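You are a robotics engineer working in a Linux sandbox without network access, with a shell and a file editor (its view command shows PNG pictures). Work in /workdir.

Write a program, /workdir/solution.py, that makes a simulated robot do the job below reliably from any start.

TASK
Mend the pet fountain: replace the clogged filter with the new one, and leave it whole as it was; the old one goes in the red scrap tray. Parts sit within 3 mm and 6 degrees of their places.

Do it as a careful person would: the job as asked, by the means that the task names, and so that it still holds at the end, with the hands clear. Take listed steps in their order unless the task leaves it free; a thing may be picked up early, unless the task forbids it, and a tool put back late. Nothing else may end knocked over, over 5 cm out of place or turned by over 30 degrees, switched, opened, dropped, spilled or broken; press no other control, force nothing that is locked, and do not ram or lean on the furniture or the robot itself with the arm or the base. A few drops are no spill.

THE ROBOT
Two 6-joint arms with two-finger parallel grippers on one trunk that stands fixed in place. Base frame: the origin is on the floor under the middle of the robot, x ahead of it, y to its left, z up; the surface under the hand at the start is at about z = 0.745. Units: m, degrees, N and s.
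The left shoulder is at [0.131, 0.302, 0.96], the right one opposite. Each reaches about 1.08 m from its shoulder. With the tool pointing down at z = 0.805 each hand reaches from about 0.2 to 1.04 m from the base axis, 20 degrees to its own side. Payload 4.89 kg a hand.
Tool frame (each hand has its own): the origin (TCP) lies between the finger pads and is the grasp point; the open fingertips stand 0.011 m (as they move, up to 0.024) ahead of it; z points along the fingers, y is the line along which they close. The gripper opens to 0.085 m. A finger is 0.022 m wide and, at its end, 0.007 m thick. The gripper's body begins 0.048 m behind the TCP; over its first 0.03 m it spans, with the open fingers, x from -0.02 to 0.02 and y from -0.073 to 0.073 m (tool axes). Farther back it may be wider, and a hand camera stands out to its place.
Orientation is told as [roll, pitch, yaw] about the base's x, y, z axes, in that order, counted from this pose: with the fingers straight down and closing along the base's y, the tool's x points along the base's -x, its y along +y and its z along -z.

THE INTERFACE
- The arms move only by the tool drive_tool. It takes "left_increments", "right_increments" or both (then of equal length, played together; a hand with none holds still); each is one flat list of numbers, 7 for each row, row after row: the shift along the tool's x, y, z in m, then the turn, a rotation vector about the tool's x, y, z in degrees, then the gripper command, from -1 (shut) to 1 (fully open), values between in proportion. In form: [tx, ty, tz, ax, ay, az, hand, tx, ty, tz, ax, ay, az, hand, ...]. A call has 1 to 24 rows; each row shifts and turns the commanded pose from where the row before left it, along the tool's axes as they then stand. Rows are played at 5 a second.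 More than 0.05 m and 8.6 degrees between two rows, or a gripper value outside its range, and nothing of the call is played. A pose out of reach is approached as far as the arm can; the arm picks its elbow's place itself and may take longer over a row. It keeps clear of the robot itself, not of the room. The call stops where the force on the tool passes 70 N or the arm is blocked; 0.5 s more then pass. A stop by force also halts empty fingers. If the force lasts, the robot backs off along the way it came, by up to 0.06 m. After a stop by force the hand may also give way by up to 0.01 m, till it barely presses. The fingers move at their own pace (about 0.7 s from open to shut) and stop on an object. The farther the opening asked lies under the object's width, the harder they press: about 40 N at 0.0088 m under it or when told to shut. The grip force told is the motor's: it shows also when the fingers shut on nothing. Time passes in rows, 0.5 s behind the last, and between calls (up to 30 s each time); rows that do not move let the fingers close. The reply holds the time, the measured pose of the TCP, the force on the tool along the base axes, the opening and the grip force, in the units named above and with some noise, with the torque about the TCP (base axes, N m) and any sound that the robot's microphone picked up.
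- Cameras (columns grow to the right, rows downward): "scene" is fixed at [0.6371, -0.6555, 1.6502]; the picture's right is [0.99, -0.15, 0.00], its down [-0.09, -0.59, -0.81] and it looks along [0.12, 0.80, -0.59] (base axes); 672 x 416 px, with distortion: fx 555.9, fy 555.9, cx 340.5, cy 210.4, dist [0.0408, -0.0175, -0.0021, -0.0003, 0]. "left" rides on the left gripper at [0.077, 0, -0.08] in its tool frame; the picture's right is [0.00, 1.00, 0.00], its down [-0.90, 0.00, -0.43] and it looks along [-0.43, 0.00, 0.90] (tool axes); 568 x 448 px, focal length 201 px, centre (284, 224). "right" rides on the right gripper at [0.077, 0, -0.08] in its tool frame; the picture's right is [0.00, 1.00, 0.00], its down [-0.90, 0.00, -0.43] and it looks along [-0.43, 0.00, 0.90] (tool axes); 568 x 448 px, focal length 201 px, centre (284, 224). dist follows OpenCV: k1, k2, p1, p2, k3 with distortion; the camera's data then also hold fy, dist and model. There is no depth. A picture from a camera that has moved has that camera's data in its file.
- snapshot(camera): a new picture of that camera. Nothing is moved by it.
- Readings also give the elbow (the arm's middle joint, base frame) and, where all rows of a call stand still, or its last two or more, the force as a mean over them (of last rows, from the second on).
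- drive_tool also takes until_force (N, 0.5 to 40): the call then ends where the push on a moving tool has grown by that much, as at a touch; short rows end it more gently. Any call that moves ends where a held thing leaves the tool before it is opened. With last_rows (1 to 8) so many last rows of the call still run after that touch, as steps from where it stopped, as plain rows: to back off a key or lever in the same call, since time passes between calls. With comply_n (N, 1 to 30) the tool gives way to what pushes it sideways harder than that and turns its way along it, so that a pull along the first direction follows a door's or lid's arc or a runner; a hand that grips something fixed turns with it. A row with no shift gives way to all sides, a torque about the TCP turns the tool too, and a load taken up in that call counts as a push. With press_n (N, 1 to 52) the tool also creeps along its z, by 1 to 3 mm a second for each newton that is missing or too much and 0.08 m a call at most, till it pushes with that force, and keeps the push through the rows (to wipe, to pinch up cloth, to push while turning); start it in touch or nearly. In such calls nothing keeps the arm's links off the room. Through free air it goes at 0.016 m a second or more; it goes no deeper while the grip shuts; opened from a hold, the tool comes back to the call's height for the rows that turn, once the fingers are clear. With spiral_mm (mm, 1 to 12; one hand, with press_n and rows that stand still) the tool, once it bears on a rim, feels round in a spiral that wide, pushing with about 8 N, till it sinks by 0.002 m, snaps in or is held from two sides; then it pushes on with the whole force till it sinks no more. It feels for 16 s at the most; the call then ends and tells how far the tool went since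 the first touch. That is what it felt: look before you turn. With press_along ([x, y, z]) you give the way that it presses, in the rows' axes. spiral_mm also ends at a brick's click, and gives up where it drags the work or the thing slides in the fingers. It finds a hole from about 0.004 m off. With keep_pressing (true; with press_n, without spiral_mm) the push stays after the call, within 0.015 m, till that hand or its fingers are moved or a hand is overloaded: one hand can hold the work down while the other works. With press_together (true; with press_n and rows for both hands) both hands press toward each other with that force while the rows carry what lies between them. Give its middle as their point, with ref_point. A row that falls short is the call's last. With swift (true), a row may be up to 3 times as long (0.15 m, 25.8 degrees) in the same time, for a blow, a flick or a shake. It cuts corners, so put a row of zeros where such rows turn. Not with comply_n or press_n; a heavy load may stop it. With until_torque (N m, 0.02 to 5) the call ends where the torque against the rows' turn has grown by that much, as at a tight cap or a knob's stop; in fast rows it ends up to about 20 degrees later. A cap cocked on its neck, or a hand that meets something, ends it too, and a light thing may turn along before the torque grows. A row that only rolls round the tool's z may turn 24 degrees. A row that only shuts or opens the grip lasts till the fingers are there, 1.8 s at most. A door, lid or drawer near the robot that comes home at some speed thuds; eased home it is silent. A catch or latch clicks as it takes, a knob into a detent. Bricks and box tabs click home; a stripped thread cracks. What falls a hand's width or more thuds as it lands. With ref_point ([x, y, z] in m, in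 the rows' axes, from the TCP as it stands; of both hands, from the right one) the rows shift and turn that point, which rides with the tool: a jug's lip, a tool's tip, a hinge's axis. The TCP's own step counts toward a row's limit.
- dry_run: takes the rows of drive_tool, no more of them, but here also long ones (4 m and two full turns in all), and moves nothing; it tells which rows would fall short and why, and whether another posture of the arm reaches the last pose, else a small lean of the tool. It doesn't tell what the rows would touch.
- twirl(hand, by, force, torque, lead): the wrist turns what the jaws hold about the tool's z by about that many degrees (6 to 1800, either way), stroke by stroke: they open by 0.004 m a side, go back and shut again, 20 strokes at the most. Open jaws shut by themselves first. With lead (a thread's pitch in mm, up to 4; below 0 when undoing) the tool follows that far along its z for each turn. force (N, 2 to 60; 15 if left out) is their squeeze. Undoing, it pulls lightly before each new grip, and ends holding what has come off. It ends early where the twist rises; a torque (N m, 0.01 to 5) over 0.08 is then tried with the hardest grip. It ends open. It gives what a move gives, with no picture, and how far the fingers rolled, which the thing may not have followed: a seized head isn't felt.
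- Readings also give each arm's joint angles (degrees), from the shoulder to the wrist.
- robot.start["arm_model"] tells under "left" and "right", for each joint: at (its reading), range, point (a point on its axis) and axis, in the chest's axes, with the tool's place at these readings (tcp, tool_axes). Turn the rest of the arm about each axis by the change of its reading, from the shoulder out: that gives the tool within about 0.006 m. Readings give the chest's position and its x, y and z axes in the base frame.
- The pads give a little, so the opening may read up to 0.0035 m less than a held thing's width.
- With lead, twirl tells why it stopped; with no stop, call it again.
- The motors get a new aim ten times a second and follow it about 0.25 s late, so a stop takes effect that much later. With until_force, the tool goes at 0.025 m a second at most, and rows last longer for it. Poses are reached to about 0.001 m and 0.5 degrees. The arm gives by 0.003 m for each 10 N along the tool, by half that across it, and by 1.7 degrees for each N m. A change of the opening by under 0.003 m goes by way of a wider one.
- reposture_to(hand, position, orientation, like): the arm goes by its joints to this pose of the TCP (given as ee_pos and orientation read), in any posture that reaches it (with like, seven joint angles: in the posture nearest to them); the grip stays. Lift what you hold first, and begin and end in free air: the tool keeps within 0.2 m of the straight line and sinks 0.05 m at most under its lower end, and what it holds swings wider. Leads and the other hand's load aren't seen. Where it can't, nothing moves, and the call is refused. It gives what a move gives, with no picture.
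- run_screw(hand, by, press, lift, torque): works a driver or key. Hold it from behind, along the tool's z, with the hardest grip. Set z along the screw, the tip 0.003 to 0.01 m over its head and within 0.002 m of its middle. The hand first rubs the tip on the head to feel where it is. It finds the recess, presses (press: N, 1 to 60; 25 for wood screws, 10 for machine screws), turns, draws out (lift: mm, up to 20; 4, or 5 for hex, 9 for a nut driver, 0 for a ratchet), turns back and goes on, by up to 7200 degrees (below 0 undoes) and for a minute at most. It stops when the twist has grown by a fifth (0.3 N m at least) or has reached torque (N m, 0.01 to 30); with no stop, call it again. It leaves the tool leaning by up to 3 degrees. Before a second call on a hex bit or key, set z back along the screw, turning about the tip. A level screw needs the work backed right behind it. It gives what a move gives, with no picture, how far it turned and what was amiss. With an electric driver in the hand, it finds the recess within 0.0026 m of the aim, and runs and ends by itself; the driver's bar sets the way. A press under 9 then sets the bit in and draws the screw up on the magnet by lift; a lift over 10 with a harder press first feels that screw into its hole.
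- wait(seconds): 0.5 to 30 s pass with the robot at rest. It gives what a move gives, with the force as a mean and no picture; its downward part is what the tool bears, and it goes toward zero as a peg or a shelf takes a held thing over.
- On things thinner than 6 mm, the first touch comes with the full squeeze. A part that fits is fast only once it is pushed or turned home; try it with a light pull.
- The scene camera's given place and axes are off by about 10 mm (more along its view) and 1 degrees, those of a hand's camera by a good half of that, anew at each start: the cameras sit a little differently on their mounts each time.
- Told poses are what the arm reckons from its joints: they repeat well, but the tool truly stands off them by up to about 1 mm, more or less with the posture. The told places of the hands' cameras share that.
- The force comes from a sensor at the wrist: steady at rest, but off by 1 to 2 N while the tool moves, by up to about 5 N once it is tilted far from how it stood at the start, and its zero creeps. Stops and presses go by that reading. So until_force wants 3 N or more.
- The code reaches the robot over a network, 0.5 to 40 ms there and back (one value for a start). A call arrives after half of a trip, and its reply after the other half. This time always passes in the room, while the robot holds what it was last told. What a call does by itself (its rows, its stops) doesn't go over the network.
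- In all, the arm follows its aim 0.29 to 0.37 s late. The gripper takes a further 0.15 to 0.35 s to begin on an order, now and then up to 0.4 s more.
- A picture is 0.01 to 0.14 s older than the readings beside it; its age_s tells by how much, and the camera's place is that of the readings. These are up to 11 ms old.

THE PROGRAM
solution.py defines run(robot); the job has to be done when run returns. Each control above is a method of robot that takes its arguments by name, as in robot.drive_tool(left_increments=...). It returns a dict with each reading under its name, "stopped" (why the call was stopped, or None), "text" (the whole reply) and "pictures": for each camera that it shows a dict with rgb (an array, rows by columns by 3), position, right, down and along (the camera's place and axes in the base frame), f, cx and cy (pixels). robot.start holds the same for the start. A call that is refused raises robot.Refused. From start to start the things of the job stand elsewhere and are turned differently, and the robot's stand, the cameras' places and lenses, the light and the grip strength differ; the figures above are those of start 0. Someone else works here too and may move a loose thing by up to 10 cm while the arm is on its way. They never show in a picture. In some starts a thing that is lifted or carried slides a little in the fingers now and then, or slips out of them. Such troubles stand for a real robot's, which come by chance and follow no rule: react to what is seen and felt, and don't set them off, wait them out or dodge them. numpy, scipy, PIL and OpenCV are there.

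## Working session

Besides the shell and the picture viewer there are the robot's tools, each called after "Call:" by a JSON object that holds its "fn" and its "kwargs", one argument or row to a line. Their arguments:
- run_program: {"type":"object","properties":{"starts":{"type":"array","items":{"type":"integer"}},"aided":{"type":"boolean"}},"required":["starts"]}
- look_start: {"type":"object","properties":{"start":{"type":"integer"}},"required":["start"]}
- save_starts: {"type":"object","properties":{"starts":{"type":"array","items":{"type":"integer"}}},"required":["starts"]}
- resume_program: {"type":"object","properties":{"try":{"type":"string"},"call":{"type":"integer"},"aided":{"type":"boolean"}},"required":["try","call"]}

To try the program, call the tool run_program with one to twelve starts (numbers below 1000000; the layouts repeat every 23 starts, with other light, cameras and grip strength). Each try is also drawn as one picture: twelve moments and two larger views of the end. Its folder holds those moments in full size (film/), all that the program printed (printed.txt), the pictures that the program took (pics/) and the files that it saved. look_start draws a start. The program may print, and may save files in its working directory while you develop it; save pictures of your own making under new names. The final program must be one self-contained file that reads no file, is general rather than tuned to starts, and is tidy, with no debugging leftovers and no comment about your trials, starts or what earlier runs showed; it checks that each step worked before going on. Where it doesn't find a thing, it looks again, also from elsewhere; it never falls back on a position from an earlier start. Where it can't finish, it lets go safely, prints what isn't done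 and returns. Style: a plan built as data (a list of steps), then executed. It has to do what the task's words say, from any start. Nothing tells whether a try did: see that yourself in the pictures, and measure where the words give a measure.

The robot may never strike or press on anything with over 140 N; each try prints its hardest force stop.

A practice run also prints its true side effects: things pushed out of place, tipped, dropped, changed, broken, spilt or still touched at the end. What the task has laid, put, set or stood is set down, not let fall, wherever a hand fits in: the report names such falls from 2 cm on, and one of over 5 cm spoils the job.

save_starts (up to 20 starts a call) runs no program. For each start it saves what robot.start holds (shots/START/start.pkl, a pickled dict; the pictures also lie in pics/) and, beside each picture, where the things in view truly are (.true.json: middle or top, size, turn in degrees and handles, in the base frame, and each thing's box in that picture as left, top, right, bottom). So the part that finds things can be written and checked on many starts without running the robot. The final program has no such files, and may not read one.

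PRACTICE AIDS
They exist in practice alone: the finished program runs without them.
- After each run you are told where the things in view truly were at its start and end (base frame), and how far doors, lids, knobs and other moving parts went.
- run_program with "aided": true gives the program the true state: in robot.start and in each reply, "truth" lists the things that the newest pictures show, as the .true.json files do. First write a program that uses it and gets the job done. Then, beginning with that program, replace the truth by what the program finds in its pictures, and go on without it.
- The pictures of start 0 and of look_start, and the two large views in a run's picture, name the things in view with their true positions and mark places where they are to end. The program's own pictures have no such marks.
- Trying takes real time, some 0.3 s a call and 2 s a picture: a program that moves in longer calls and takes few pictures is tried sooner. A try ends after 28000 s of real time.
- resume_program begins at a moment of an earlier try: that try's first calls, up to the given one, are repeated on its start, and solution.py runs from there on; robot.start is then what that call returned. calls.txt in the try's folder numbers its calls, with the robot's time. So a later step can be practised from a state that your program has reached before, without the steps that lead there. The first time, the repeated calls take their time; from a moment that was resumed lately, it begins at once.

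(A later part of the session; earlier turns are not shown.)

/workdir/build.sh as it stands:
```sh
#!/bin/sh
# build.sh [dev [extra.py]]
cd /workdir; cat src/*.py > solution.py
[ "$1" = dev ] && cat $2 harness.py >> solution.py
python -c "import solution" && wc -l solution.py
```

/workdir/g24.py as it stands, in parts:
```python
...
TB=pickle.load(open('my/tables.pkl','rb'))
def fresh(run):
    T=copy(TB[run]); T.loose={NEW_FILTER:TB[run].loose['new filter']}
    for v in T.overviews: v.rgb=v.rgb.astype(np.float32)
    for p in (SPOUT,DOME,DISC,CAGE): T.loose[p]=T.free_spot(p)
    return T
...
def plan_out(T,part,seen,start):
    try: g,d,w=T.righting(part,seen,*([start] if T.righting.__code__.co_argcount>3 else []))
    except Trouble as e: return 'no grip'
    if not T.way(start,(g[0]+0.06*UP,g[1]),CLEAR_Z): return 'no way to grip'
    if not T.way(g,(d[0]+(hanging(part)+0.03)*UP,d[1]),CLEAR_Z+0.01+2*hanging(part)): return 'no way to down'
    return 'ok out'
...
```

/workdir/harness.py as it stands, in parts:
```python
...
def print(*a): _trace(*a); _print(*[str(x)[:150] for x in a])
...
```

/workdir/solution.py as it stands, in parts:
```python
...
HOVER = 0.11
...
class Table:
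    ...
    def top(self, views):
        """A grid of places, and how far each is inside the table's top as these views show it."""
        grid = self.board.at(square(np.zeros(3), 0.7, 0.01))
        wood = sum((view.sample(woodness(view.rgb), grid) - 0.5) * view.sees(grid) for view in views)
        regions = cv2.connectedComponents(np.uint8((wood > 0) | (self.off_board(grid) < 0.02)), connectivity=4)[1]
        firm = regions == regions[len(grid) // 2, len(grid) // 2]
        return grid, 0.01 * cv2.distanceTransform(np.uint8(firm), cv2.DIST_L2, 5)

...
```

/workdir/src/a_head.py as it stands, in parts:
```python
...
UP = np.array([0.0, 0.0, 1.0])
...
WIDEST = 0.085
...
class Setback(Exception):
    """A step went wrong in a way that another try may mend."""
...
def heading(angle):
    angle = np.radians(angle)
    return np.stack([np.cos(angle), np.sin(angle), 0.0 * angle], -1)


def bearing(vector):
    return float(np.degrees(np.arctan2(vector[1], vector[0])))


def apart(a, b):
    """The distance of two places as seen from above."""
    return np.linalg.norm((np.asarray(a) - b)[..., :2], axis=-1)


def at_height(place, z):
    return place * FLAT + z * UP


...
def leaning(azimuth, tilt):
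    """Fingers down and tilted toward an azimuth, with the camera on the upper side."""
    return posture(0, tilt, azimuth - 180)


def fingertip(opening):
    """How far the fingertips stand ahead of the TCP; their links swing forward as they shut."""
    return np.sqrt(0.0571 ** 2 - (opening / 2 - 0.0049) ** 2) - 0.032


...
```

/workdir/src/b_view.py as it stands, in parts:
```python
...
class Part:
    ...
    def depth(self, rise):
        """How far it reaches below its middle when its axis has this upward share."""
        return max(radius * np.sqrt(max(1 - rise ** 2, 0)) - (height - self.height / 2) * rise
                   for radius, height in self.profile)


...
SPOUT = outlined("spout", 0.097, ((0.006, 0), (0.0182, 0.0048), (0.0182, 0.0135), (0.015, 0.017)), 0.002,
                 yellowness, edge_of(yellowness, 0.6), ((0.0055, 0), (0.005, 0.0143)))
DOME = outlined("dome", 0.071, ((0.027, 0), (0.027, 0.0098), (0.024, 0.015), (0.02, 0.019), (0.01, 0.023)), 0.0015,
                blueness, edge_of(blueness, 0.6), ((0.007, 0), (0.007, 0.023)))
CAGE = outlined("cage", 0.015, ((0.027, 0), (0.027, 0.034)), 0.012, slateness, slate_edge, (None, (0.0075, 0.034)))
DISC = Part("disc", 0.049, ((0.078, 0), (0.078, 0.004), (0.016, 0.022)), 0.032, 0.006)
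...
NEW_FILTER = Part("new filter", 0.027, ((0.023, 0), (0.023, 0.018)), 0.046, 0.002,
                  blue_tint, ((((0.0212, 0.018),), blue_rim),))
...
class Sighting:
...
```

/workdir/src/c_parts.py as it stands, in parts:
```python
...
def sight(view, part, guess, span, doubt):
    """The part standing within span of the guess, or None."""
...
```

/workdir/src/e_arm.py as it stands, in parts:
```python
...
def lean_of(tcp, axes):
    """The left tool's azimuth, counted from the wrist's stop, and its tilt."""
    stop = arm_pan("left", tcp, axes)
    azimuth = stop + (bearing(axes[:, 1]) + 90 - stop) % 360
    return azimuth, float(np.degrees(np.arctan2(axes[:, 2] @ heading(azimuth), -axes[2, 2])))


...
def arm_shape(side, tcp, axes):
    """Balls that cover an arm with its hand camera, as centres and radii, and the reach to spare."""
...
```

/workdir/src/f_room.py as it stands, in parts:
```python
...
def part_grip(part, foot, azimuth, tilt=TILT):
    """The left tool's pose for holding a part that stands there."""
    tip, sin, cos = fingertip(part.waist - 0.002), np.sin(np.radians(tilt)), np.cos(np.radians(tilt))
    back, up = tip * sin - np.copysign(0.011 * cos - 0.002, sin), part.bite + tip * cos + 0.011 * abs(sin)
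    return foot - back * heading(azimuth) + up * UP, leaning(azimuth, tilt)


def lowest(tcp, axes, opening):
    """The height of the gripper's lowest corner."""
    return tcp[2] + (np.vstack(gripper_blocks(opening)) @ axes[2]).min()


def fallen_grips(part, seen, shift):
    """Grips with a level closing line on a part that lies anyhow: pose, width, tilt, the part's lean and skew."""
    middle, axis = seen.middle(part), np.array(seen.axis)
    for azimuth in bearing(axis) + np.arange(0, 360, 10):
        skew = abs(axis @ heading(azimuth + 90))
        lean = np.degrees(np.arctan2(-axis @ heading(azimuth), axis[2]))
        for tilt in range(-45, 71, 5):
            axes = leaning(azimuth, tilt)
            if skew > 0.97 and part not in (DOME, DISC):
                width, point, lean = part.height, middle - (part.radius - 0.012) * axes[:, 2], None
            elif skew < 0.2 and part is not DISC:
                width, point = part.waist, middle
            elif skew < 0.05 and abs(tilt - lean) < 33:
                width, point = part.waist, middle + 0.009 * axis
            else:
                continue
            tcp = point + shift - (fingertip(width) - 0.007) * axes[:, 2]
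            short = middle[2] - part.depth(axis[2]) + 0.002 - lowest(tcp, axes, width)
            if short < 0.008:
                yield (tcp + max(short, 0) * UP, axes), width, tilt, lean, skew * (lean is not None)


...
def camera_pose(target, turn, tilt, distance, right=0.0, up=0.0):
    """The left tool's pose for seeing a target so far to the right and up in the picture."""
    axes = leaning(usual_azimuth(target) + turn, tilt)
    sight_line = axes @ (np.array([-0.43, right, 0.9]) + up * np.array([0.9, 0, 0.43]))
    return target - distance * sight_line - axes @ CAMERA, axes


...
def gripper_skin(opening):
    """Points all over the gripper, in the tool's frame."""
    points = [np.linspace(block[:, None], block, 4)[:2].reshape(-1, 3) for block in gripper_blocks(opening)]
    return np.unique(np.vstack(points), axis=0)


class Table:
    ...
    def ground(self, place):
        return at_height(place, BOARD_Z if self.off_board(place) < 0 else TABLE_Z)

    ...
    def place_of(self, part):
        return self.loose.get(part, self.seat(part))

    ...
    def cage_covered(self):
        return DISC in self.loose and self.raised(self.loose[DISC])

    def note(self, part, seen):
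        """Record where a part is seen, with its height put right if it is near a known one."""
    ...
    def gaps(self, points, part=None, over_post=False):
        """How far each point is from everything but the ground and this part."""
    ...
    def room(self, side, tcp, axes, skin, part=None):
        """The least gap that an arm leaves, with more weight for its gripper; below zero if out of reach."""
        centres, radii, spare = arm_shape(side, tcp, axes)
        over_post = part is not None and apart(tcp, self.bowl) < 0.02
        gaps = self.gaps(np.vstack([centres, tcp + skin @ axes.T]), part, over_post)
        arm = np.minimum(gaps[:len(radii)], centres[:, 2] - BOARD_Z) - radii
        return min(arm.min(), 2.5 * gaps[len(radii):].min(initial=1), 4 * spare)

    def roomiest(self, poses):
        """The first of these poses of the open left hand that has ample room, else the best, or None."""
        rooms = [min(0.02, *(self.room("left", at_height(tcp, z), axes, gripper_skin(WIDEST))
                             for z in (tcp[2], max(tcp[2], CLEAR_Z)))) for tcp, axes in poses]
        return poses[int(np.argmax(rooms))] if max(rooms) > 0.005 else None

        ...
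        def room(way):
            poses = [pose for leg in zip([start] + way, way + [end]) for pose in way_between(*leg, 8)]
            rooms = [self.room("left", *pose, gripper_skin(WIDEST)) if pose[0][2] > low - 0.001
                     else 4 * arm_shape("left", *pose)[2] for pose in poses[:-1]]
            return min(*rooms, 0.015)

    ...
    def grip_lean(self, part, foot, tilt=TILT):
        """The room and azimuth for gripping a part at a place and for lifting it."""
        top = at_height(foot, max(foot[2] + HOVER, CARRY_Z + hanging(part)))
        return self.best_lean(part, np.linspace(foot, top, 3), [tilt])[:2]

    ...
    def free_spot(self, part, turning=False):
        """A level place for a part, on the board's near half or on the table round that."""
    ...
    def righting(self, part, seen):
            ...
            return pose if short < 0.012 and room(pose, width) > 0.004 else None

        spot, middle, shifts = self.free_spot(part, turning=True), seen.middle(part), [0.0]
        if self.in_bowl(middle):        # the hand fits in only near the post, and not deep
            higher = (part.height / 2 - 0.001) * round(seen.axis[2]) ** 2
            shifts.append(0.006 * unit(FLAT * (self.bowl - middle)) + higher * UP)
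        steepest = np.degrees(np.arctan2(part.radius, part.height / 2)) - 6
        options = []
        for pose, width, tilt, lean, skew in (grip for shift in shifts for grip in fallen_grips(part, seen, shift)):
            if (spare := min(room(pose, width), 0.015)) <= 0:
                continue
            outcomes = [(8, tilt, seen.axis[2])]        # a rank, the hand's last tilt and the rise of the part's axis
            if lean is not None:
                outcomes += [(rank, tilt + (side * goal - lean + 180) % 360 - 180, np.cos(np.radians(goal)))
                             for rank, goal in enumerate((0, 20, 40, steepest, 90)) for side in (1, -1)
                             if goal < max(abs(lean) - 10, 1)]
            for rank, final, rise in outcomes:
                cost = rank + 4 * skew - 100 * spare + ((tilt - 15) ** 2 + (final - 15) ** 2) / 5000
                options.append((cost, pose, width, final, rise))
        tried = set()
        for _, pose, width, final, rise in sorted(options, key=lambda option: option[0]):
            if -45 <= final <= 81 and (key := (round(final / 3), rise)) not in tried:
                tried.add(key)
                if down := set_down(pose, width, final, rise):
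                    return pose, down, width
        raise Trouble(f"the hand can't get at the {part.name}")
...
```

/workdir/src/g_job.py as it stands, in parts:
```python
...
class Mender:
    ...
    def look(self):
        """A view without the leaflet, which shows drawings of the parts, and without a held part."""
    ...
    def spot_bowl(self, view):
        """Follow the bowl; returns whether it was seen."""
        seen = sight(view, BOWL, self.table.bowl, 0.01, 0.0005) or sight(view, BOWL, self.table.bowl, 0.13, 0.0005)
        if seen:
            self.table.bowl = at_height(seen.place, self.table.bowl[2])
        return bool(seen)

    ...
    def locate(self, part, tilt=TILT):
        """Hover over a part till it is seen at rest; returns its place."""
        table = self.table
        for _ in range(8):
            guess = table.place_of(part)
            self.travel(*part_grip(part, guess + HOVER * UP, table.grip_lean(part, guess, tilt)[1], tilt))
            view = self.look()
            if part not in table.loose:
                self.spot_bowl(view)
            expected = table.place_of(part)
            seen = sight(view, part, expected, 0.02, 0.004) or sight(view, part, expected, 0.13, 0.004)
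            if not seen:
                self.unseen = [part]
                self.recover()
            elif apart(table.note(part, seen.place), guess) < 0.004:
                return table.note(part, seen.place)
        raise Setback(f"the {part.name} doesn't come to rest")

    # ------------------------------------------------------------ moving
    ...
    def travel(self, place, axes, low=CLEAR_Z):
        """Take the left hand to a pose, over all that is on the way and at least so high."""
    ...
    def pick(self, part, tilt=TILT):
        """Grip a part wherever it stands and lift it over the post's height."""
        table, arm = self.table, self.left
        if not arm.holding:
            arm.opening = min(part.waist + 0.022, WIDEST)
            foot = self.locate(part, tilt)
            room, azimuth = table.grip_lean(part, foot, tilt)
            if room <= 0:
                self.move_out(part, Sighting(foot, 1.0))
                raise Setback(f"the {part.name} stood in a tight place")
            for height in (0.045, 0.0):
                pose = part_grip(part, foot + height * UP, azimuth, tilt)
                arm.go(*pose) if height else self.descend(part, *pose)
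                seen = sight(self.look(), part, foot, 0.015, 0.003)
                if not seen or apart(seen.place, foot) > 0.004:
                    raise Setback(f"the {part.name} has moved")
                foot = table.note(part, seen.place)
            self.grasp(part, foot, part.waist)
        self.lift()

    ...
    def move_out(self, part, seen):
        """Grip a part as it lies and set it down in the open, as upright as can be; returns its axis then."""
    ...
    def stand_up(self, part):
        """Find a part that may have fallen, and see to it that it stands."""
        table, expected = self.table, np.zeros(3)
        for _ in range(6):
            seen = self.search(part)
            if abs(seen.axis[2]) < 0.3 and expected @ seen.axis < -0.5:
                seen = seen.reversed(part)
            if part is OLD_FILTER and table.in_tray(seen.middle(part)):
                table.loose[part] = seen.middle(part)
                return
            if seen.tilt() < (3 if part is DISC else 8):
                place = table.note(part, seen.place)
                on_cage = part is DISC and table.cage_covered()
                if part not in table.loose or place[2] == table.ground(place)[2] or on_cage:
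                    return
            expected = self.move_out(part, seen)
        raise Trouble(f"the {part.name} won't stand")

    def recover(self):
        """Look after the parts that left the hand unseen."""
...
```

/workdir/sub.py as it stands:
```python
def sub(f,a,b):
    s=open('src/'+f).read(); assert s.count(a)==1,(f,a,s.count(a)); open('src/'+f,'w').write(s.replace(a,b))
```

```bash
cd /workdir && cat > g25.py <<'E'
from g24 import *
for run,part,foot in (('031_start93',SPOUT,[0.783,0.276,0.755]),('032_start106',SPOUT,[0.967,0.091,0.755]),('032_start109',DISC,[0.606,0.326,0.745]),('031_start98',DISC,[0.505,0.33,0.745])):
    T=fresh(run); foot=np.array(foot)
    for p in (NEW_FILTER,CAGE,DISC,DOME):
        if p is part: break
        T.loose.pop(p)
    T.loose[part]=foot; seen=Sighting(foot,1.0); res=[]
    for pose,width,tilt,lean,skew in fallen_grips(part,seen,0):
        skin=gripper_skin(width+0.016)
        rr=[T.room('left',pose[0]+rise*UP,pose[1],skin,part) for rise in (0,0.05,0.16)]
        c,r,sp=arm_shape('left',*pose)
        res.append((round(min(rr),4),np.round(rr,3),round(lean_of(*pose)[0]),tilt,round(sp,3),round((T.gaps(c,part)-r).min(),3)))
    res.sort(key=lambda x:-x[0]); print(run,T.free_spot(part,True),{p.name:v.round(3) for p,v in T.loose.items()})
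    for x in res[:5]: print('   ',*x)
    for x in sorted(res,key=lambda x:-x[1][0])[:5]: print('   g',*x)
E
python g25.py
```

```text
031_start93 [0.68784266 0.00349353 0.755     ] {'spout': array([0.783, 0.276, 0.755])}
    0.0001 [0.    0.025 0.006] 160 10 0.141 0.03
    0.0 [0.    0.002 0.024] 10 -20 0.097 0.002
    0.0 [0.    0.001 0.011] 10 -15 0.12 0.005
    0.0 [0.    0.013 0.004] 10 55 0.322 0.03
    0.0 [0.    0.    0.005] 20 -15 0.125 0.005
   g -0.0136 [ 0.015  0.003 -0.014] 160 0 0.189 0.017
   g -0.0136 [ 0.01   0.003 -0.014] 150 0 0.189 0.017
   g -0.0144 [ 0.01  -0.005 -0.014] 170 -5 0.212 0.01
   g -0.0157 [ 0.009 -0.006 -0.016] 160 -5 0.212 0.009
   g -0.0293 [ 0.009 -0.005 -0.029] 180 -40 0.331 0.013
032_start106 [0.61028543 0.1388376  0.745     ] {'spout': array([0.967, 0.091, 0.755])}
    0.0 [0.    0.    0.069] 0 20 0.039 0.029
    0.0 [0.    0.    0.059] 0 25 0.056 0.026
    0.0 [0.    0.    0.053] 0 30 0.07 0.022
    0.0 [0.   0.   0.05] 0 35 0.083 0.017
    0.0 [0.    0.    0.049] 0 40 0.093 0.012
   g 0.0 [0.    0.    0.069] 0 20 0.039 0.029
   g 0.0 [0.    0.    0.059] 0 25 0.056 0.026
   g 0.0 [0.    0.    0.053] 0 30 0.07 0.022
   g 0.0 [0.   0.   0.05] 0 35 0.083 0.017
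   g 0.0 [0.    0.    0.049] 0 40 0.093 0.012
032_start109 [0.63905832 0.09551829 0.755     ] {'spout': array([0.731, 0.216, 0.755]), 'dome': array([0.879, 0.067, 0.755]), 'disc': array([0.606, 0.326, 0.745])}
    -0.0028 [ 0.019 -0.003  0.004] 90 30 0.337 0.019
    -0.0028 [ 0.019 -0.003  0.004] 270 -30 0.337 0.019
    -0.0048 [ 0.02  -0.    -0.005] 100 30 0.318 0.02
    -0.0048 [ 0.02  -0.    -0.005] 280 -30 0.318 0.02
    -0.0052 [ 0.016 -0.005  0.007] 80 30 0.316 0.016
   g -0.0048 [ 0.02  -0.    -0.005] 100 30 0.318 0.02
   g -0.0048 [ 0.02  -0.    -0.005] 280 -30 0.318 0.02
   g -0.0028 [ 0.019 -0.003  0.004] 90 30 0.337 0.019
   g -0.0028 [ 0.019 -0.003  0.004] 270 -30 0.337 0.019
   g -0.0119 [ 0.017  0.003 -0.012] 110 30 0.297 0.017
031_start98 [0.63258427 0.08951889 0.755     ] {'spout': array([0.732, 0.202, 0.755]), 'dome': array([0.88 , 0.068, 0.755]), 'disc': array([0.505, 0.33 , 0.745])}
    -0.0011 [-0.001  0.013  0.014] 80 30 0.223 -0.001
    -0.0011 [-0.001  0.013  0.014] 260 -30 0.223 -0.001
    -0.0018 [-0.002  0.013  0.014] 70 30 0.206 -0.002
    -0.0018 [-0.002  0.009  0.013] 90 30 0.243 -0.002
    -0.0018 [-0.002  0.013  0.014] 250 -30 0.206 -0.002
   g -0.0011 [-0.001  0.013  0.014] 80 30 0.223 -0.001
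   g -0.0011 [-0.001  0.013  0.014] 260 -30 0.223 -0.001
   g -0.0018 [-0.002  0.013  0.014] 70 30 0.206 -0.002
   g -0.0018 [-0.002  0.009  0.013] 90 30 0.243 -0.002
   g -0.0018 [-0.002  0.013  0.014] 250 -30 0.206 -0.002
```

```bash
cd /workdir && python - <<'E'
from sub import sub
sub('g_job.py','''        """Hover over a part till it is seen at rest; returns its place."""
        table = self.table
        for _ in range(8):
            guess = table.place_of(part)
            self.travel(*part_grip(part, guess + HOVER * UP, table.grip_lean(part, guess, tilt)[1], tilt))
            view = self.look()
            if part not in table.loose:
                self.spot_bowl(view)
            expected = table.place_of(part)
            seen = sight(view, part, expected, 0.02, 0.004) or sight(view, part, expected, 0.13, 0.004)
            if not seen:
                self.unseen = [part]
                self.recover()
            elif apart(table.note(part, seen.place), guess) < 0.004:
                return table.note(part, seen.place)
        raise Setback(f"the {part.name} doesn't come to rest")
''','''        """Hover over a part till it is seen at rest; returns its place and the hand's azimuth."""
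        table = self.table
        for _ in range(8):
            guess, seen = table.place_of(part), None
            room, azimuth = table.grip_lean(part, guess, tilt)
            if room > 0:
                self.left.opening = min(part.waist + 0.022, WIDEST)
                self.travel(*part_grip(part, guess + HOVER * UP, azimuth, tilt))
                view = self.look()
                if part not in table.loose:
                    self.spot_bowl(view)
                expected = table.place_of(part)
                seen = sight(view, part, expected, 0.02, 0.004) or sight(view, part, expected, 0.13, 0.004)
            if not seen:
                self.unseen = [part]
                self.recover()
            elif apart(foot := table.note(part, seen.place), guess) < 0.004:
                return foot, azimuth
        raise Setback(f"the {part.name} isn't at rest in a place with room for the hand")
''')
sub('g_job.py','''            arm.opening = min(part.waist + 0.022, WIDEST)
            foot = self.locate(part, tilt)
            room, azimuth = table.grip_lean(part, foot, tilt)
            if room <= 0:
                self.move_out(part, Sighting(foot, 1.0))
                raise Setback(f"the {part.name} stood in a tight place")
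''','''            foot, azimuth = self.locate(part, tilt)
''')
sub('g_job.py','''        """Find a part that may have fallen, and see to it that it stands."""''','''        """Find a part that may have fallen or been moved, and see to it that it stands with room round it."""''')
sub('g_job.py','''                on_cage = part is DISC and table.cage_covered()
                if part not in table.loose or place[2] == table.ground(place)[2] or on_cage:
                    return
''','''                firm = place[2] == table.ground(place)[2] or part is DISC and table.cage_covered()
                if part not in table.loose or firm and table.grip_lean(part, place)[0] > 0.002:
                    return
''')
E
cat > g26.py <<'E'
from g24 import *
def one(a):
    run,n=a; rng=np.random.default_rng(int(run[9:])+1000); T0=fresh(run); out=[]
    grid,inland=T0.top(T0.overviews)
    for part in (NEW_FILTER,CAGE,DISC,DOME,SPOUT):
        for k in range(n):
            if part is DISC: continue
            tilt=rng.choice({NEW_FILTER:[90],CAGE:[90,180],DOME:[180,140],SPOUT:[180,90,28]}[part]); axis=-leaning(rng.uniform(0,360),tilt)[:,2]
            for _ in range(100):
                foot=T0.ground(T0.bowl+rng.uniform(0.3,1)*(T0.loose[part]-T0.bowl)+rng.normal(0,0.05,3))
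                i=np.unravel_index(apart(grid,foot).argmin(),inland.shape)
                if inland[i]>0.03 and T0.gaps(at_height(foot,0.757)[None],part)[0]>part.radius and apart(foot,T0.bowl)>0.09: break
            mid=foot+part.depth(axis[2])*UP
            T=copy(T0); T.loose=dict(T0.loose); T.loose[part]=mid-part.height/2*UP
            pose=T.roomiest([camera_pose(mid,more,10,0.16*farther,-0.7,-0.1) for farther in (1,1.25,1.5) for more in (0,20,40,60)]) or T.roomiest([camera_pose(mid,more,25,0.19*farther) for farther in (1,1.25,1.5) for more in (0,20,40,60)])
            out.append((run,part.name,foot,plan_out(T,part,Sighting(mid-part.height/2*axis,1.0,axis),pose) if pose else 'no view',axis))
        T0.loose.pop(part)
    return out
if __name__=='__main__':
    with Pool(2) as P: O=sum(P.map(one,[(r,int(sys.argv[1])) for r in TB]),[])
    pickle.dump(O,open('my/g26.pkl','wb'))
    print(collections.Counter(o[3] for o in O))
    for o in O:
        if not o[3].startswith('ok'): print(o[0][9:],o[1],o[2].round(3),'from bowl %.3f'%apart(o[2],TB[o[0]].bowl),o[3],o[4].round(2))
E
time timeout 570 python g26.py 3
```

```text
Counter({'ok out': 260, 'no grip': 16})
91 dome [0.963 0.135 0.755] from bowl 0.125 no grip [-0. -0. -1.]
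96 spout [0.702 0.234 0.745] from bowl 0.180 no grip [ 0.  0. -1.]
97 cage [0.787 0.317 0.745] from bowl 0.127 no grip [-0.16  0.99  0.  ]
97 spout [0.884 0.116 0.755] from bowl 0.118 no grip [-0.38  0.27  0.88]
99 spout [0.765 0.22  0.755] from bowl 0.121 no grip [-0.04  0.47  0.88]
100 spout [0.867 0.096 0.755] from bowl 0.116 no grip [-0.46  0.11  0.88]
101 dome [0.986 0.18  0.755] from bowl 0.114 no grip [-0. -0. -1.]
102 spout [0.939 0.127 0.755] from bowl 0.118 no grip [0.42 0.21 0.88]
102 spout [0.965 0.15  0.755] from bowl 0.114 no grip [ 0.01 -1.    0.  ]
103 dome [0.755 0.224 0.755] from bowl 0.130 no grip [-0.05  0.64 -0.77]
105 dome [0.969 0.043 0.745] from bowl 0.209 no grip [-0.  0. -1.]
110 dome [0.994 0.173 0.755] from bowl 0.125 no grip [-0.56 -0.31 -0.77]
110 dome [0.998 0.066 0.745] from bowl 0.203 no grip [ 0.  0. -1.]
110 spout [0.695 0.229 0.745] from bowl 0.190 no grip [-0.  0. -1.]
112 dome [0.964 0.09  0.755] from bowl 0.163 no grip [ 0.22  0.61 -0.77]
112 spout [0.86  0.119 0.755] from bowl 0.117 no grip [ 0.44 -0.16  0.88]
real	3m46.960s
user	7m25.282s
sys	0m2.474s
```

```bash
cd /workdir && python - <<'E'
from sub import sub
sub('f_room.py','''    """Grips with a level closing line on a part that lies anyhow: pose, width, tilt, the part's lean and skew."""
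    middle, axis = seen.middle(part), np.array(seen.axis)
    for azimuth in bearing(axis) + np.arange(0, 360, 10):
        skew = abs(axis @ heading(azimuth + 90))
        lean = np.degrees(np.arctan2(-axis @ heading(azimuth), axis[2]))
        for tilt in range(-45, 71, 5):
            axes = leaning(azimuth, tilt)
            if skew > 0.97 and part not in (DOME, DISC):
                width, point, lean = part.height, middle - (part.radius - 0.012) * axes[:, 2], None
            elif skew < 0.2 and part is not DISC:
                width, point = part.waist, middle
            elif skew < 0.05 and abs(tilt - lean) < 33:
                width, point = part.waist, middle + 0.009 * axis
            else:
                continue
            tcp = point + shift - (fingertip(width) - 0.007) * axes[:, 2]
            short = middle[2] - part.depth(axis[2]) + 0.002 - lowest(tcp, axes, width)
            if short < 0.008:
                yield (tcp + max(short, 0) * UP, axes), width, tilt, lean, skew * (lean is not None)
''','''    """Grips with a level closing line on a part that lies anyhow: pose, width, tilt, the part's lean, and doubt."""
    middle, axis = seen.middle(part), np.array(seen.axis)
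    for azimuth in bearing(axis) + np.arange(0, 360, 10):
        skew = abs(axis @ heading(azimuth + 90))
        lean = np.degrees(np.arctan2(-axis @ heading(azimuth), axis[2])) if skew < 0.2 else None
        for tilt in range(-45, 71, 5):
            axes = leaning(azimuth, tilt)
            if part is DISC:
                if skew > 0.05 or abs(tilt - lean) > 32:
                    continue
                width, point, doubt = part.waist, middle + 0.009 * axis, skew
            elif skew < 0.2:
                width, point, doubt = part.waist, middle, skew
            elif skew > 0.97 and part is not DOME:
                width, point, doubt = part.height, middle - (part.radius - 0.012) * axes[:, 2], 0
            else:       # the part will turn as the fingers shut
                width, point, doubt = round(part.depth(skew) + part.depth(-skew), 3), middle, 1 + skew
            tcp = point + shift - (fingertip(width) - 0.007) * axes[:, 2]
            short = middle[2] - part.depth(axis[2]) + 0.002 - lowest(tcp, axes, width)
            if short < 0.008:
                yield (tcp + max(short, 0) * UP, axes), width, tilt, lean, doubt
''')
sub('f_room.py','''        for pose, width, tilt, lean, skew in (grip''','''        for pose, width, tilt, lean, doubt in (grip''')
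sub('f_room.py','''rank + 4 * skew - 100''','''rank + 4 * doubt - 100''')
E
sed -i "s/and apart(foot,T0.bowl)>0.09: break/and apart(foot,T0.bowl)>0.09 and not 0<T0.off_board(foot)<part.radius: break/" g26.py; time timeout 580 python g26.py 3
```

```text
Counter({'ok out': 272, 'no grip': 4})
91 dome [0.963 0.135 0.755] from bowl 0.125 no grip [-0. -0. -1.]
97 spout [0.779 0.261 0.755] from bowl 0.108 no grip [ 0.97 -0.25  0.  ]
101 dome [0.986 0.18  0.755] from bowl 0.114 no grip [-0. -0. -1.]
102 spout [0.965 0.15  0.755] from bowl 0.114 no grip [ 0.01 -1.    0.  ]
real	5m26.487s
user	10m37.107s
sys	0m2.438s
```

```bash
cd /workdir && cat x_slip.py; awk 'length>120{print FILENAME": "FNR}' src/*.py; ./build.sh dev
```

```text
# ---- experiment: let things fall at random moments to test the recovery
RNG=np.random.default_rng(); HAZARD=1/70; SLIPS=[0]
_play=Arm.play
def play(arm,steps,**guards):
    if arm.side=='left' and arm.holding and not guards and np.any(steps) and SLIPS[0]<4 and 'move_out' not in arm.robot._tag():
        hits=np.nonzero(RNG.random(len(steps))<HAZARD)[0]
        if len(hits):
            k=max(int(hits[0])-1,0); SLIPS[0]+=1; g0=arm.opening/WIDEST*2-1; g1=(float(arm.reading('width'))+0.007)/WIDEST*2-1
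            rows=[float(v) for i,s in enumerate(list(steps)[:k+4]) for v in (*s,g0 if i<k else g1)]
            arm.reply=arm.robot.drive_tool(left_increments=rows); arm.place,arm.axes=arm.measured()
            arm.open_to(arm.opening+0.03); arm.slipped=True
            raise Setback('INJECT')
    return _play(arm,steps,**guards)
Arm.play=play
TN={SPOUT:'yellow spout',DOME:'blue fountain dome',DISC:'drinking disc',CAGE:'filter cage',OLD_FILTER:'clogged filter',NEW_FILTER:'new filter'}
_search=Mender.search
def search(m,part):
    seen=None
    try: seen=_search(m,part); return seen
    finally:
        t=m.robot.truth.get(TN[part])
        if t: _trace('   SEEN',part.name,'true',t['centre'],'r %d'%(1000*apart(t['centre'],m.table.bowl)),'tilt',t['tilt'],*(('got',round(seen.tilt()),((seen.middle(part)-t['centre'])*1000).round(1),round(seen.quality,2)) if seen else ()))
Mender.search=search
1878 solution.py
```

Call:
{"fn": "run_program", "kwargs": {
  "starts": [107,94,114,115,116,117,118,119,120,121,122,123]
}}

```text
start 107: the program ran to its end; ended at 329 s after 225 calls; force stops 0; side effects: none; picture: runs/033_start107/film.png
truly, at the start (base frame, m): new filter middle [0.825, -0.023, 0.764], turned 101.0 degrees; drinking disc middle [0.884, 0.234, 0.815], turned 45.0 degrees; blue fountain dome middle [0.884, 0.234, 0.837], turned 45.0 degrees; yellow spout middle [0.884, 0.234, 0.86], turned 45.0 degrees; pet scrap top [1.085, 0.414, 0.759], turned 45.0 degrees
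truly, at the end (base frame, m): drinking disc middle [0.884, 0.234, 0.815], turned 60.0 degrees; blue fountain dome middle [0.884, 0.233, 0.837], turned 56.0 degrees; yellow spout middle [0.884, 0.234, 0.86], turned 46.0 degrees; clogged filter middle [1.069, 0.4, 0.768], turned 44.0 degrees; pet scrap top [1.085, 0.415, 0.759], turned 45.0 degrees
The fountain is whole, with the new filter; the clogged one lies in the scrap tray.

start 94: the program ran to its end; ended at 390 s after 265 calls; force stops 0; side effects: none; picture: runs/033_start94/film.png
truly, at the start (base frame, m): new filter middle [0.695, 0.111, 0.764], turned 45.0 degrees; drinking disc middle [0.884, 0.233, 0.815], turned 45.0 degrees; blue fountain dome middle [0.884, 0.233, 0.837], turned 45.0 degrees; yellow spout middle [0.884, 0.233, 0.86], turned 45.0 degrees; pet scrap top [1.085, 0.414, 0.759], turned 45.0 degrees
truly, at the end (base frame, m): drinking disc middle [0.885, 0.234, 0.815], turned 47.0 degrees; blue fountain dome middle [0.884, 0.233, 0.837], turned 44.0 degrees; yellow spout middle [0.884, 0.233, 0.86], turned 43.0 degrees; clogged filter middle [1.069, 0.401, 0.768], turned 50.0 degrees; pet scrap top [1.085, 0.415, 0.759], turned 45.0 degrees
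Again: fit the cage, as it slipped out of the fingers.
The fountain is whole, with the new filter; the clogged one lies in the scrap tray.

start 114: the program ran to its end; ended at 323 s after 227 calls; force stops 0; side effects: none; picture: runs/033_start114/film.png
truly, at the start (base frame, m): new filter middle [0.765, -0.017, 0.764], turned 145.0 degrees; drinking disc middle [0.884, 0.233, 0.815], turned 45.0 degrees; blue fountain dome middle [0.884, 0.233, 0.837], turned 45.0 degrees; yellow spout middle [0.884, 0.233, 0.86], turned 45.0 degrees; pet scrap top [1.085, 0.414, 0.759], turned 45.0 degrees; pet fountain leaflet middle [0.662, 0.454, 0.878], turned 53.0 degrees
truly, at the end (base frame, m): drinking disc middle [0.884, 0.234, 0.815], turned 53.0 degrees; blue fountain dome middle [0.883, 0.234, 0.837], turned 44.0 degrees; yellow spout middle [0.884, 0.233, 0.86], turned 47.0 degrees; clogged filter middle [1.068, 0.4, 0.768], turned 50.0 degrees; pet scrap top [1.084, 0.414, 0.759], turned 45.0 degrees
The fountain is whole, with the new filter; the clogged one lies in the scrap tray.

start 115: the program ran to its end; ended at 286 s after 184 calls; force stops 0; side effects: none; picture: runs/033_start115/film.png
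truly, at the start (base frame, m): new filter middle [0.508, 0.173, 0.754], turned -21.0 degrees; drinking disc middle [0.742, 0.445, 0.815], turned 45.0 degrees; blue fountain dome middle [0.742, 0.445, 0.837], turned 45.0 degrees; yellow spout middle [0.742, 0.445, 0.86], turned 45.0 degrees; pet scrap top [0.944, 0.626, 0.759], turned 45.0 degrees; pet fountain leaflet middle [0.592, 0.775, 0.878], turned 55.0 degrees
truly, at the end (base frame, m): drinking disc middle [0.74, 0.446, 0.815], turned 49.0 degrees; blue fountain dome middle [0.739, 0.446, 0.837], turned 45.0 degrees; yellow spout middle [0.739, 0.446, 0.86], turned 47.0 degrees; clogged filter middle [0.928, 0.611, 0.768], turned 51.0 degrees; pet scrap top [0.944, 0.626, 0.759], turned 45.0 degrees
The fountain is whole, with the new filter; the clogged one lies in the scrap tray.

start 116: the program ran to its end; ended at 297 s after 208 calls; force stops 0; side effects: none; picture: runs/033_start116/film.png
truly, at the start (base frame, m): new filter middle [0.717, 0.046, 0.764], turned 49.0 degrees; drinking disc middle [0.884, 0.234, 0.815], turned 45.0 degrees; blue fountain dome middle [0.884, 0.234, 0.837], turned 45.0 degrees; yellow spout middle [0.884, 0.234, 0.86], turned 45.0 degrees; pet scrap top [1.085, 0.414, 0.759], turned 45.0 degrees; pet fountain leaflet middle [0.702, 0.493, 0.878], turned 30.0 degrees
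truly, at the end (base frame, m): drinking disc middle [0.884, 0.234, 0.815], turned 43.0 degrees; blue fountain dome middle [0.884, 0.233, 0.837], turned 59.0 degrees; yellow spout middle [0.884, 0.233, 0.86], turned 46.0 degrees; clogged filter middle [1.068, 0.4, 0.768], turned 50.0 degrees; pet scrap top [1.084, 0.415, 0.759], turned 45.0 degrees
Again: fit the dome, as the dome has moved.
The fountain is whole, with the new filter; the clogged one lies in the scrap tray.

start 117: the program ran to its end; ended at 375 s after 237 calls; force stops 0; side effects: none; picture: runs/033_start117/film.png
truly, at the start (base frame, m): new filter middle [0.695, 0.111, 0.764], turned 45.0 degrees; drinking disc middle [0.884, 0.233, 0.815], turned 45.0 degrees; blue fountain dome middle [0.884, 0.233, 0.837], turned 45.0 degrees; yellow spout middle [0.884, 0.233, 0.86], turned 45.0 degrees; pet scrap top [1.085, 0.414, 0.759], turned 45.0 degrees
truly, at the end (base frame, m): drinking disc middle [0.885, 0.233, 0.815], turned 41.0 degrees; blue fountain dome middle [0.884, 0.232, 0.837], turned 43.0 degrees; yellow spout middle [0.884, 0.232, 0.86], turned 44.0 degrees; clogged filter middle [1.071, 0.401, 0.768], turned 50.0 degrees; pet scrap top [1.085, 0.414, 0.759], turned 45.0 degrees
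The fountain is whole, with the new filter; the clogged one lies in the scrap tray.

start 118: the program ran to its end; ended at 343 s after 228 calls; force stops 0; side effects: none; picture: runs/033_start118/film.png
truly, at the start (base frame, m): new filter middle [0.668, 0.024, 0.764], turned -165.0 degrees; drinking disc middle [0.884, 0.233, 0.815], turned 45.0 degrees; blue fountain dome middle [0.884, 0.233, 0.837], turned 45.0 degrees; yellow spout middle [0.884, 0.233, 0.86], turned 45.0 degrees; pet scrap top [1.085, 0.414, 0.759], turned 45.0 degrees; pet fountain leaflet middle [0.684, 0.499, 0.878], turned 51.0 degrees
truly, at the end (base frame, m): drinking disc middle [0.884, 0.234, 0.815], turned 44.0 degrees; blue fountain dome middle [0.884, 0.233, 0.837], turned 42.0 degrees; yellow spout middle [0.884, 0.233, 0.86], turned 45.0 degrees; clogged filter middle [1.069, 0.401, 0.768], turned 51.0 degrees; pet scrap top [1.085, 0.414, 0.759], turned 45.0 degrees
The fountain is whole, with the new filter; the clogged one lies in the scrap tray.

start 119: the program ran to its end; ended at 341 s after 233 calls; force stops 0; side effects: none; picture: runs/033_start119/film.png
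truly, at the start (base frame, m): new filter middle [0.701, 0.063, 0.764], turned 31.0 degrees; drinking disc middle [0.884, 0.234, 0.815], turned 45.0 degrees; blue fountain dome middle [0.884, 0.234, 0.837], turned 45.0 degrees; yellow spout middle [0.884, 0.234, 0.86], turned 45.0 degrees; pet scrap top [1.085, 0.414, 0.759], turned 45.0 degrees
truly, at the end (base frame, m): drinking disc middle [0.884, 0.235, 0.815], turned 45.0 degrees; blue fountain dome middle [0.884, 0.234, 0.837], turned 45.0 degrees; yellow spout middle [0.883, 0.234, 0.86], turned 45.0 degrees; clogged filter middle [1.067, 0.401, 0.768], turned 50.0 degrees; pet scrap top [1.084, 0.416, 0.759], turned 45.0 degrees
The fountain is whole, with the new filter; the clogged one lies in the scrap tray.

start 120: the program ran to its end; ended at 305 s after 208 calls; force stops 0; side effects: none; picture: runs/033_start120/film.png
truly, at the start (base frame, m): new filter middle [0.778, -0.074, 0.764], turned -173.0 degrees; drinking disc middle [0.884, 0.233, 0.815], turned 45.0 degrees; blue fountain dome middle [0.884, 0.233, 0.837], turned 45.0 degrees; yellow spout middle [0.884, 0.233, 0.86], turned 45.0 degrees; pet scrap top [1.085, 0.414, 0.759], turned 45.0 degrees; pet fountain leaflet middle [0.72, 0.49, 0.878], turned 61.0 degrees
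truly, at the end (base frame, m): drinking disc middle [0.884, 0.234, 0.815], turned 54.0 degrees; blue fountain dome middle [0.884, 0.233, 0.837], turned 44.0 degrees; yellow spout middle [0.884, 0.233, 0.86], turned 44.0 degrees; clogged filter middle [1.068, 0.401, 0.768], turned 49.0 degrees; pet scrap top [1.084, 0.415, 0.759], turned 45.0 degrees
Again: fit the new filter, as the new filter has moved.
The fountain is whole, with the new filter; the clogged one lies in the scrap tray.

start 121: the program ran to its end; ended at 300 s after 201 calls; force stops 0; side effects: none; picture: runs/033_start121/film.png
truly, at the start (base frame, m): new filter middle [0.766, 0.063, 0.764], turned 59.0 degrees; drinking disc middle [0.884, 0.234, 0.815], turned 45.0 degrees; blue fountain dome middle [0.884, 0.234, 0.837], turned 45.0 degrees; yellow spout middle [0.884, 0.234, 0.86], turned 45.0 degrees; pet scrap top [1.085, 0.414, 0.759], turned 45.0 degrees
truly, at the end (base frame, m): drinking disc middle [0.884, 0.234, 0.815], turned 42.0 degrees; blue fountain dome middle [0.884, 0.234, 0.837], turned 45.0 degrees; yellow spout middle [0.884, 0.234, 0.86], turned 45.0 degrees; clogged filter middle [1.069, 0.399, 0.768], turned 50.0 degrees; pet scrap top [1.085, 0.414, 0.759], turned 45.0 degrees
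The fountain is whole, with the new filter; the clogged one lies in the scrap tray.

start 122: the program ran to its end; ended at 317 s after 214 calls; force stops 0; side effects: none; picture: runs/033_start122/film.png
truly, at the start (base frame, m): new filter middle [0.703, 0.042, 0.764], turned 131.0 degrees; drinking disc middle [0.884, 0.233, 0.815], turned 45.0 degrees; blue fountain dome middle [0.884, 0.233, 0.837], turned 45.0 degrees; yellow spout middle [0.884, 0.233, 0.86], turned 45.0 degrees; pet scrap top [1.085, 0.414, 0.759], turned 45.0 degrees
truly, at the end (base frame, m): drinking disc middle [0.883, 0.233, 0.815], turned 45.0 degrees; blue fountain dome middle [0.883, 0.234, 0.837], turned 44.0 degrees; yellow spout middle [0.884, 0.233, 0.86], turned 44.0 degrees; clogged filter middle [1.07, 0.401, 0.768], turned 50.0 degrees; pet scrap top [1.085, 0.414, 0.759], turned 45.0 degrees
Again: fit the new filter, as it slipped out of the fingers.
The fountain is whole, with the new filter; the clogged one lies in the scrap tray.

start 123: the program ran to its end; ended at 638 s after 368 calls; force stops 0; side effects: none; picture: runs/033_start123/film.png
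truly, at the start (base frame, m): new filter middle [0.789, -0.129, 0.764], turned 132.0 degrees; drinking disc middle [0.919, 0.198, 0.815], turned 45.0 degrees; blue fountain dome middle [0.919, 0.198, 0.837], turned 45.0 degrees; yellow spout middle [0.919, 0.198, 0.86], turned 45.0 degrees; pet scrap top [1.121, 0.378, 0.759], turned 45.0 degrees
truly, at the end (base frame, m): filter cage middle [0.639, 0.084, 0.772], turned 42.0 degrees; new filter middle [0.919, 0.198, 0.791], turned 180.0 degrees; drinking disc middle [0.697, 0.081, 0.789], turned 134.0 degrees; blue fountain dome middle [0.845, -0.039, 0.766], turned 4.0 degrees; yellow spout middle [0.888, 0.046, 0.763], turned 10.0 degrees; clogged filter middle [1.105, 0.366, 0.768], turned 44.0 degrees; pet scrap top [1.12, 0.379, 0.759], turned 45.0 degrees; pet fountain bowl middle [0.919, 0.198, 0.807], turned 45.0 degrees; grey pet board middle [0.944, 0.173, 0.75], turned 45.0 degrees
Again: fit the cage, as the cage isn't under the disc.
Again: fit the cage, as the disc doesn't stand where it was put.
Again: fit the cage, as it slipped out of the fingers.
Stopped, as the disc won't stand. Not done: fit the cage; fit the disc; fit the dome; push the spout home; put the leaflet back.
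```

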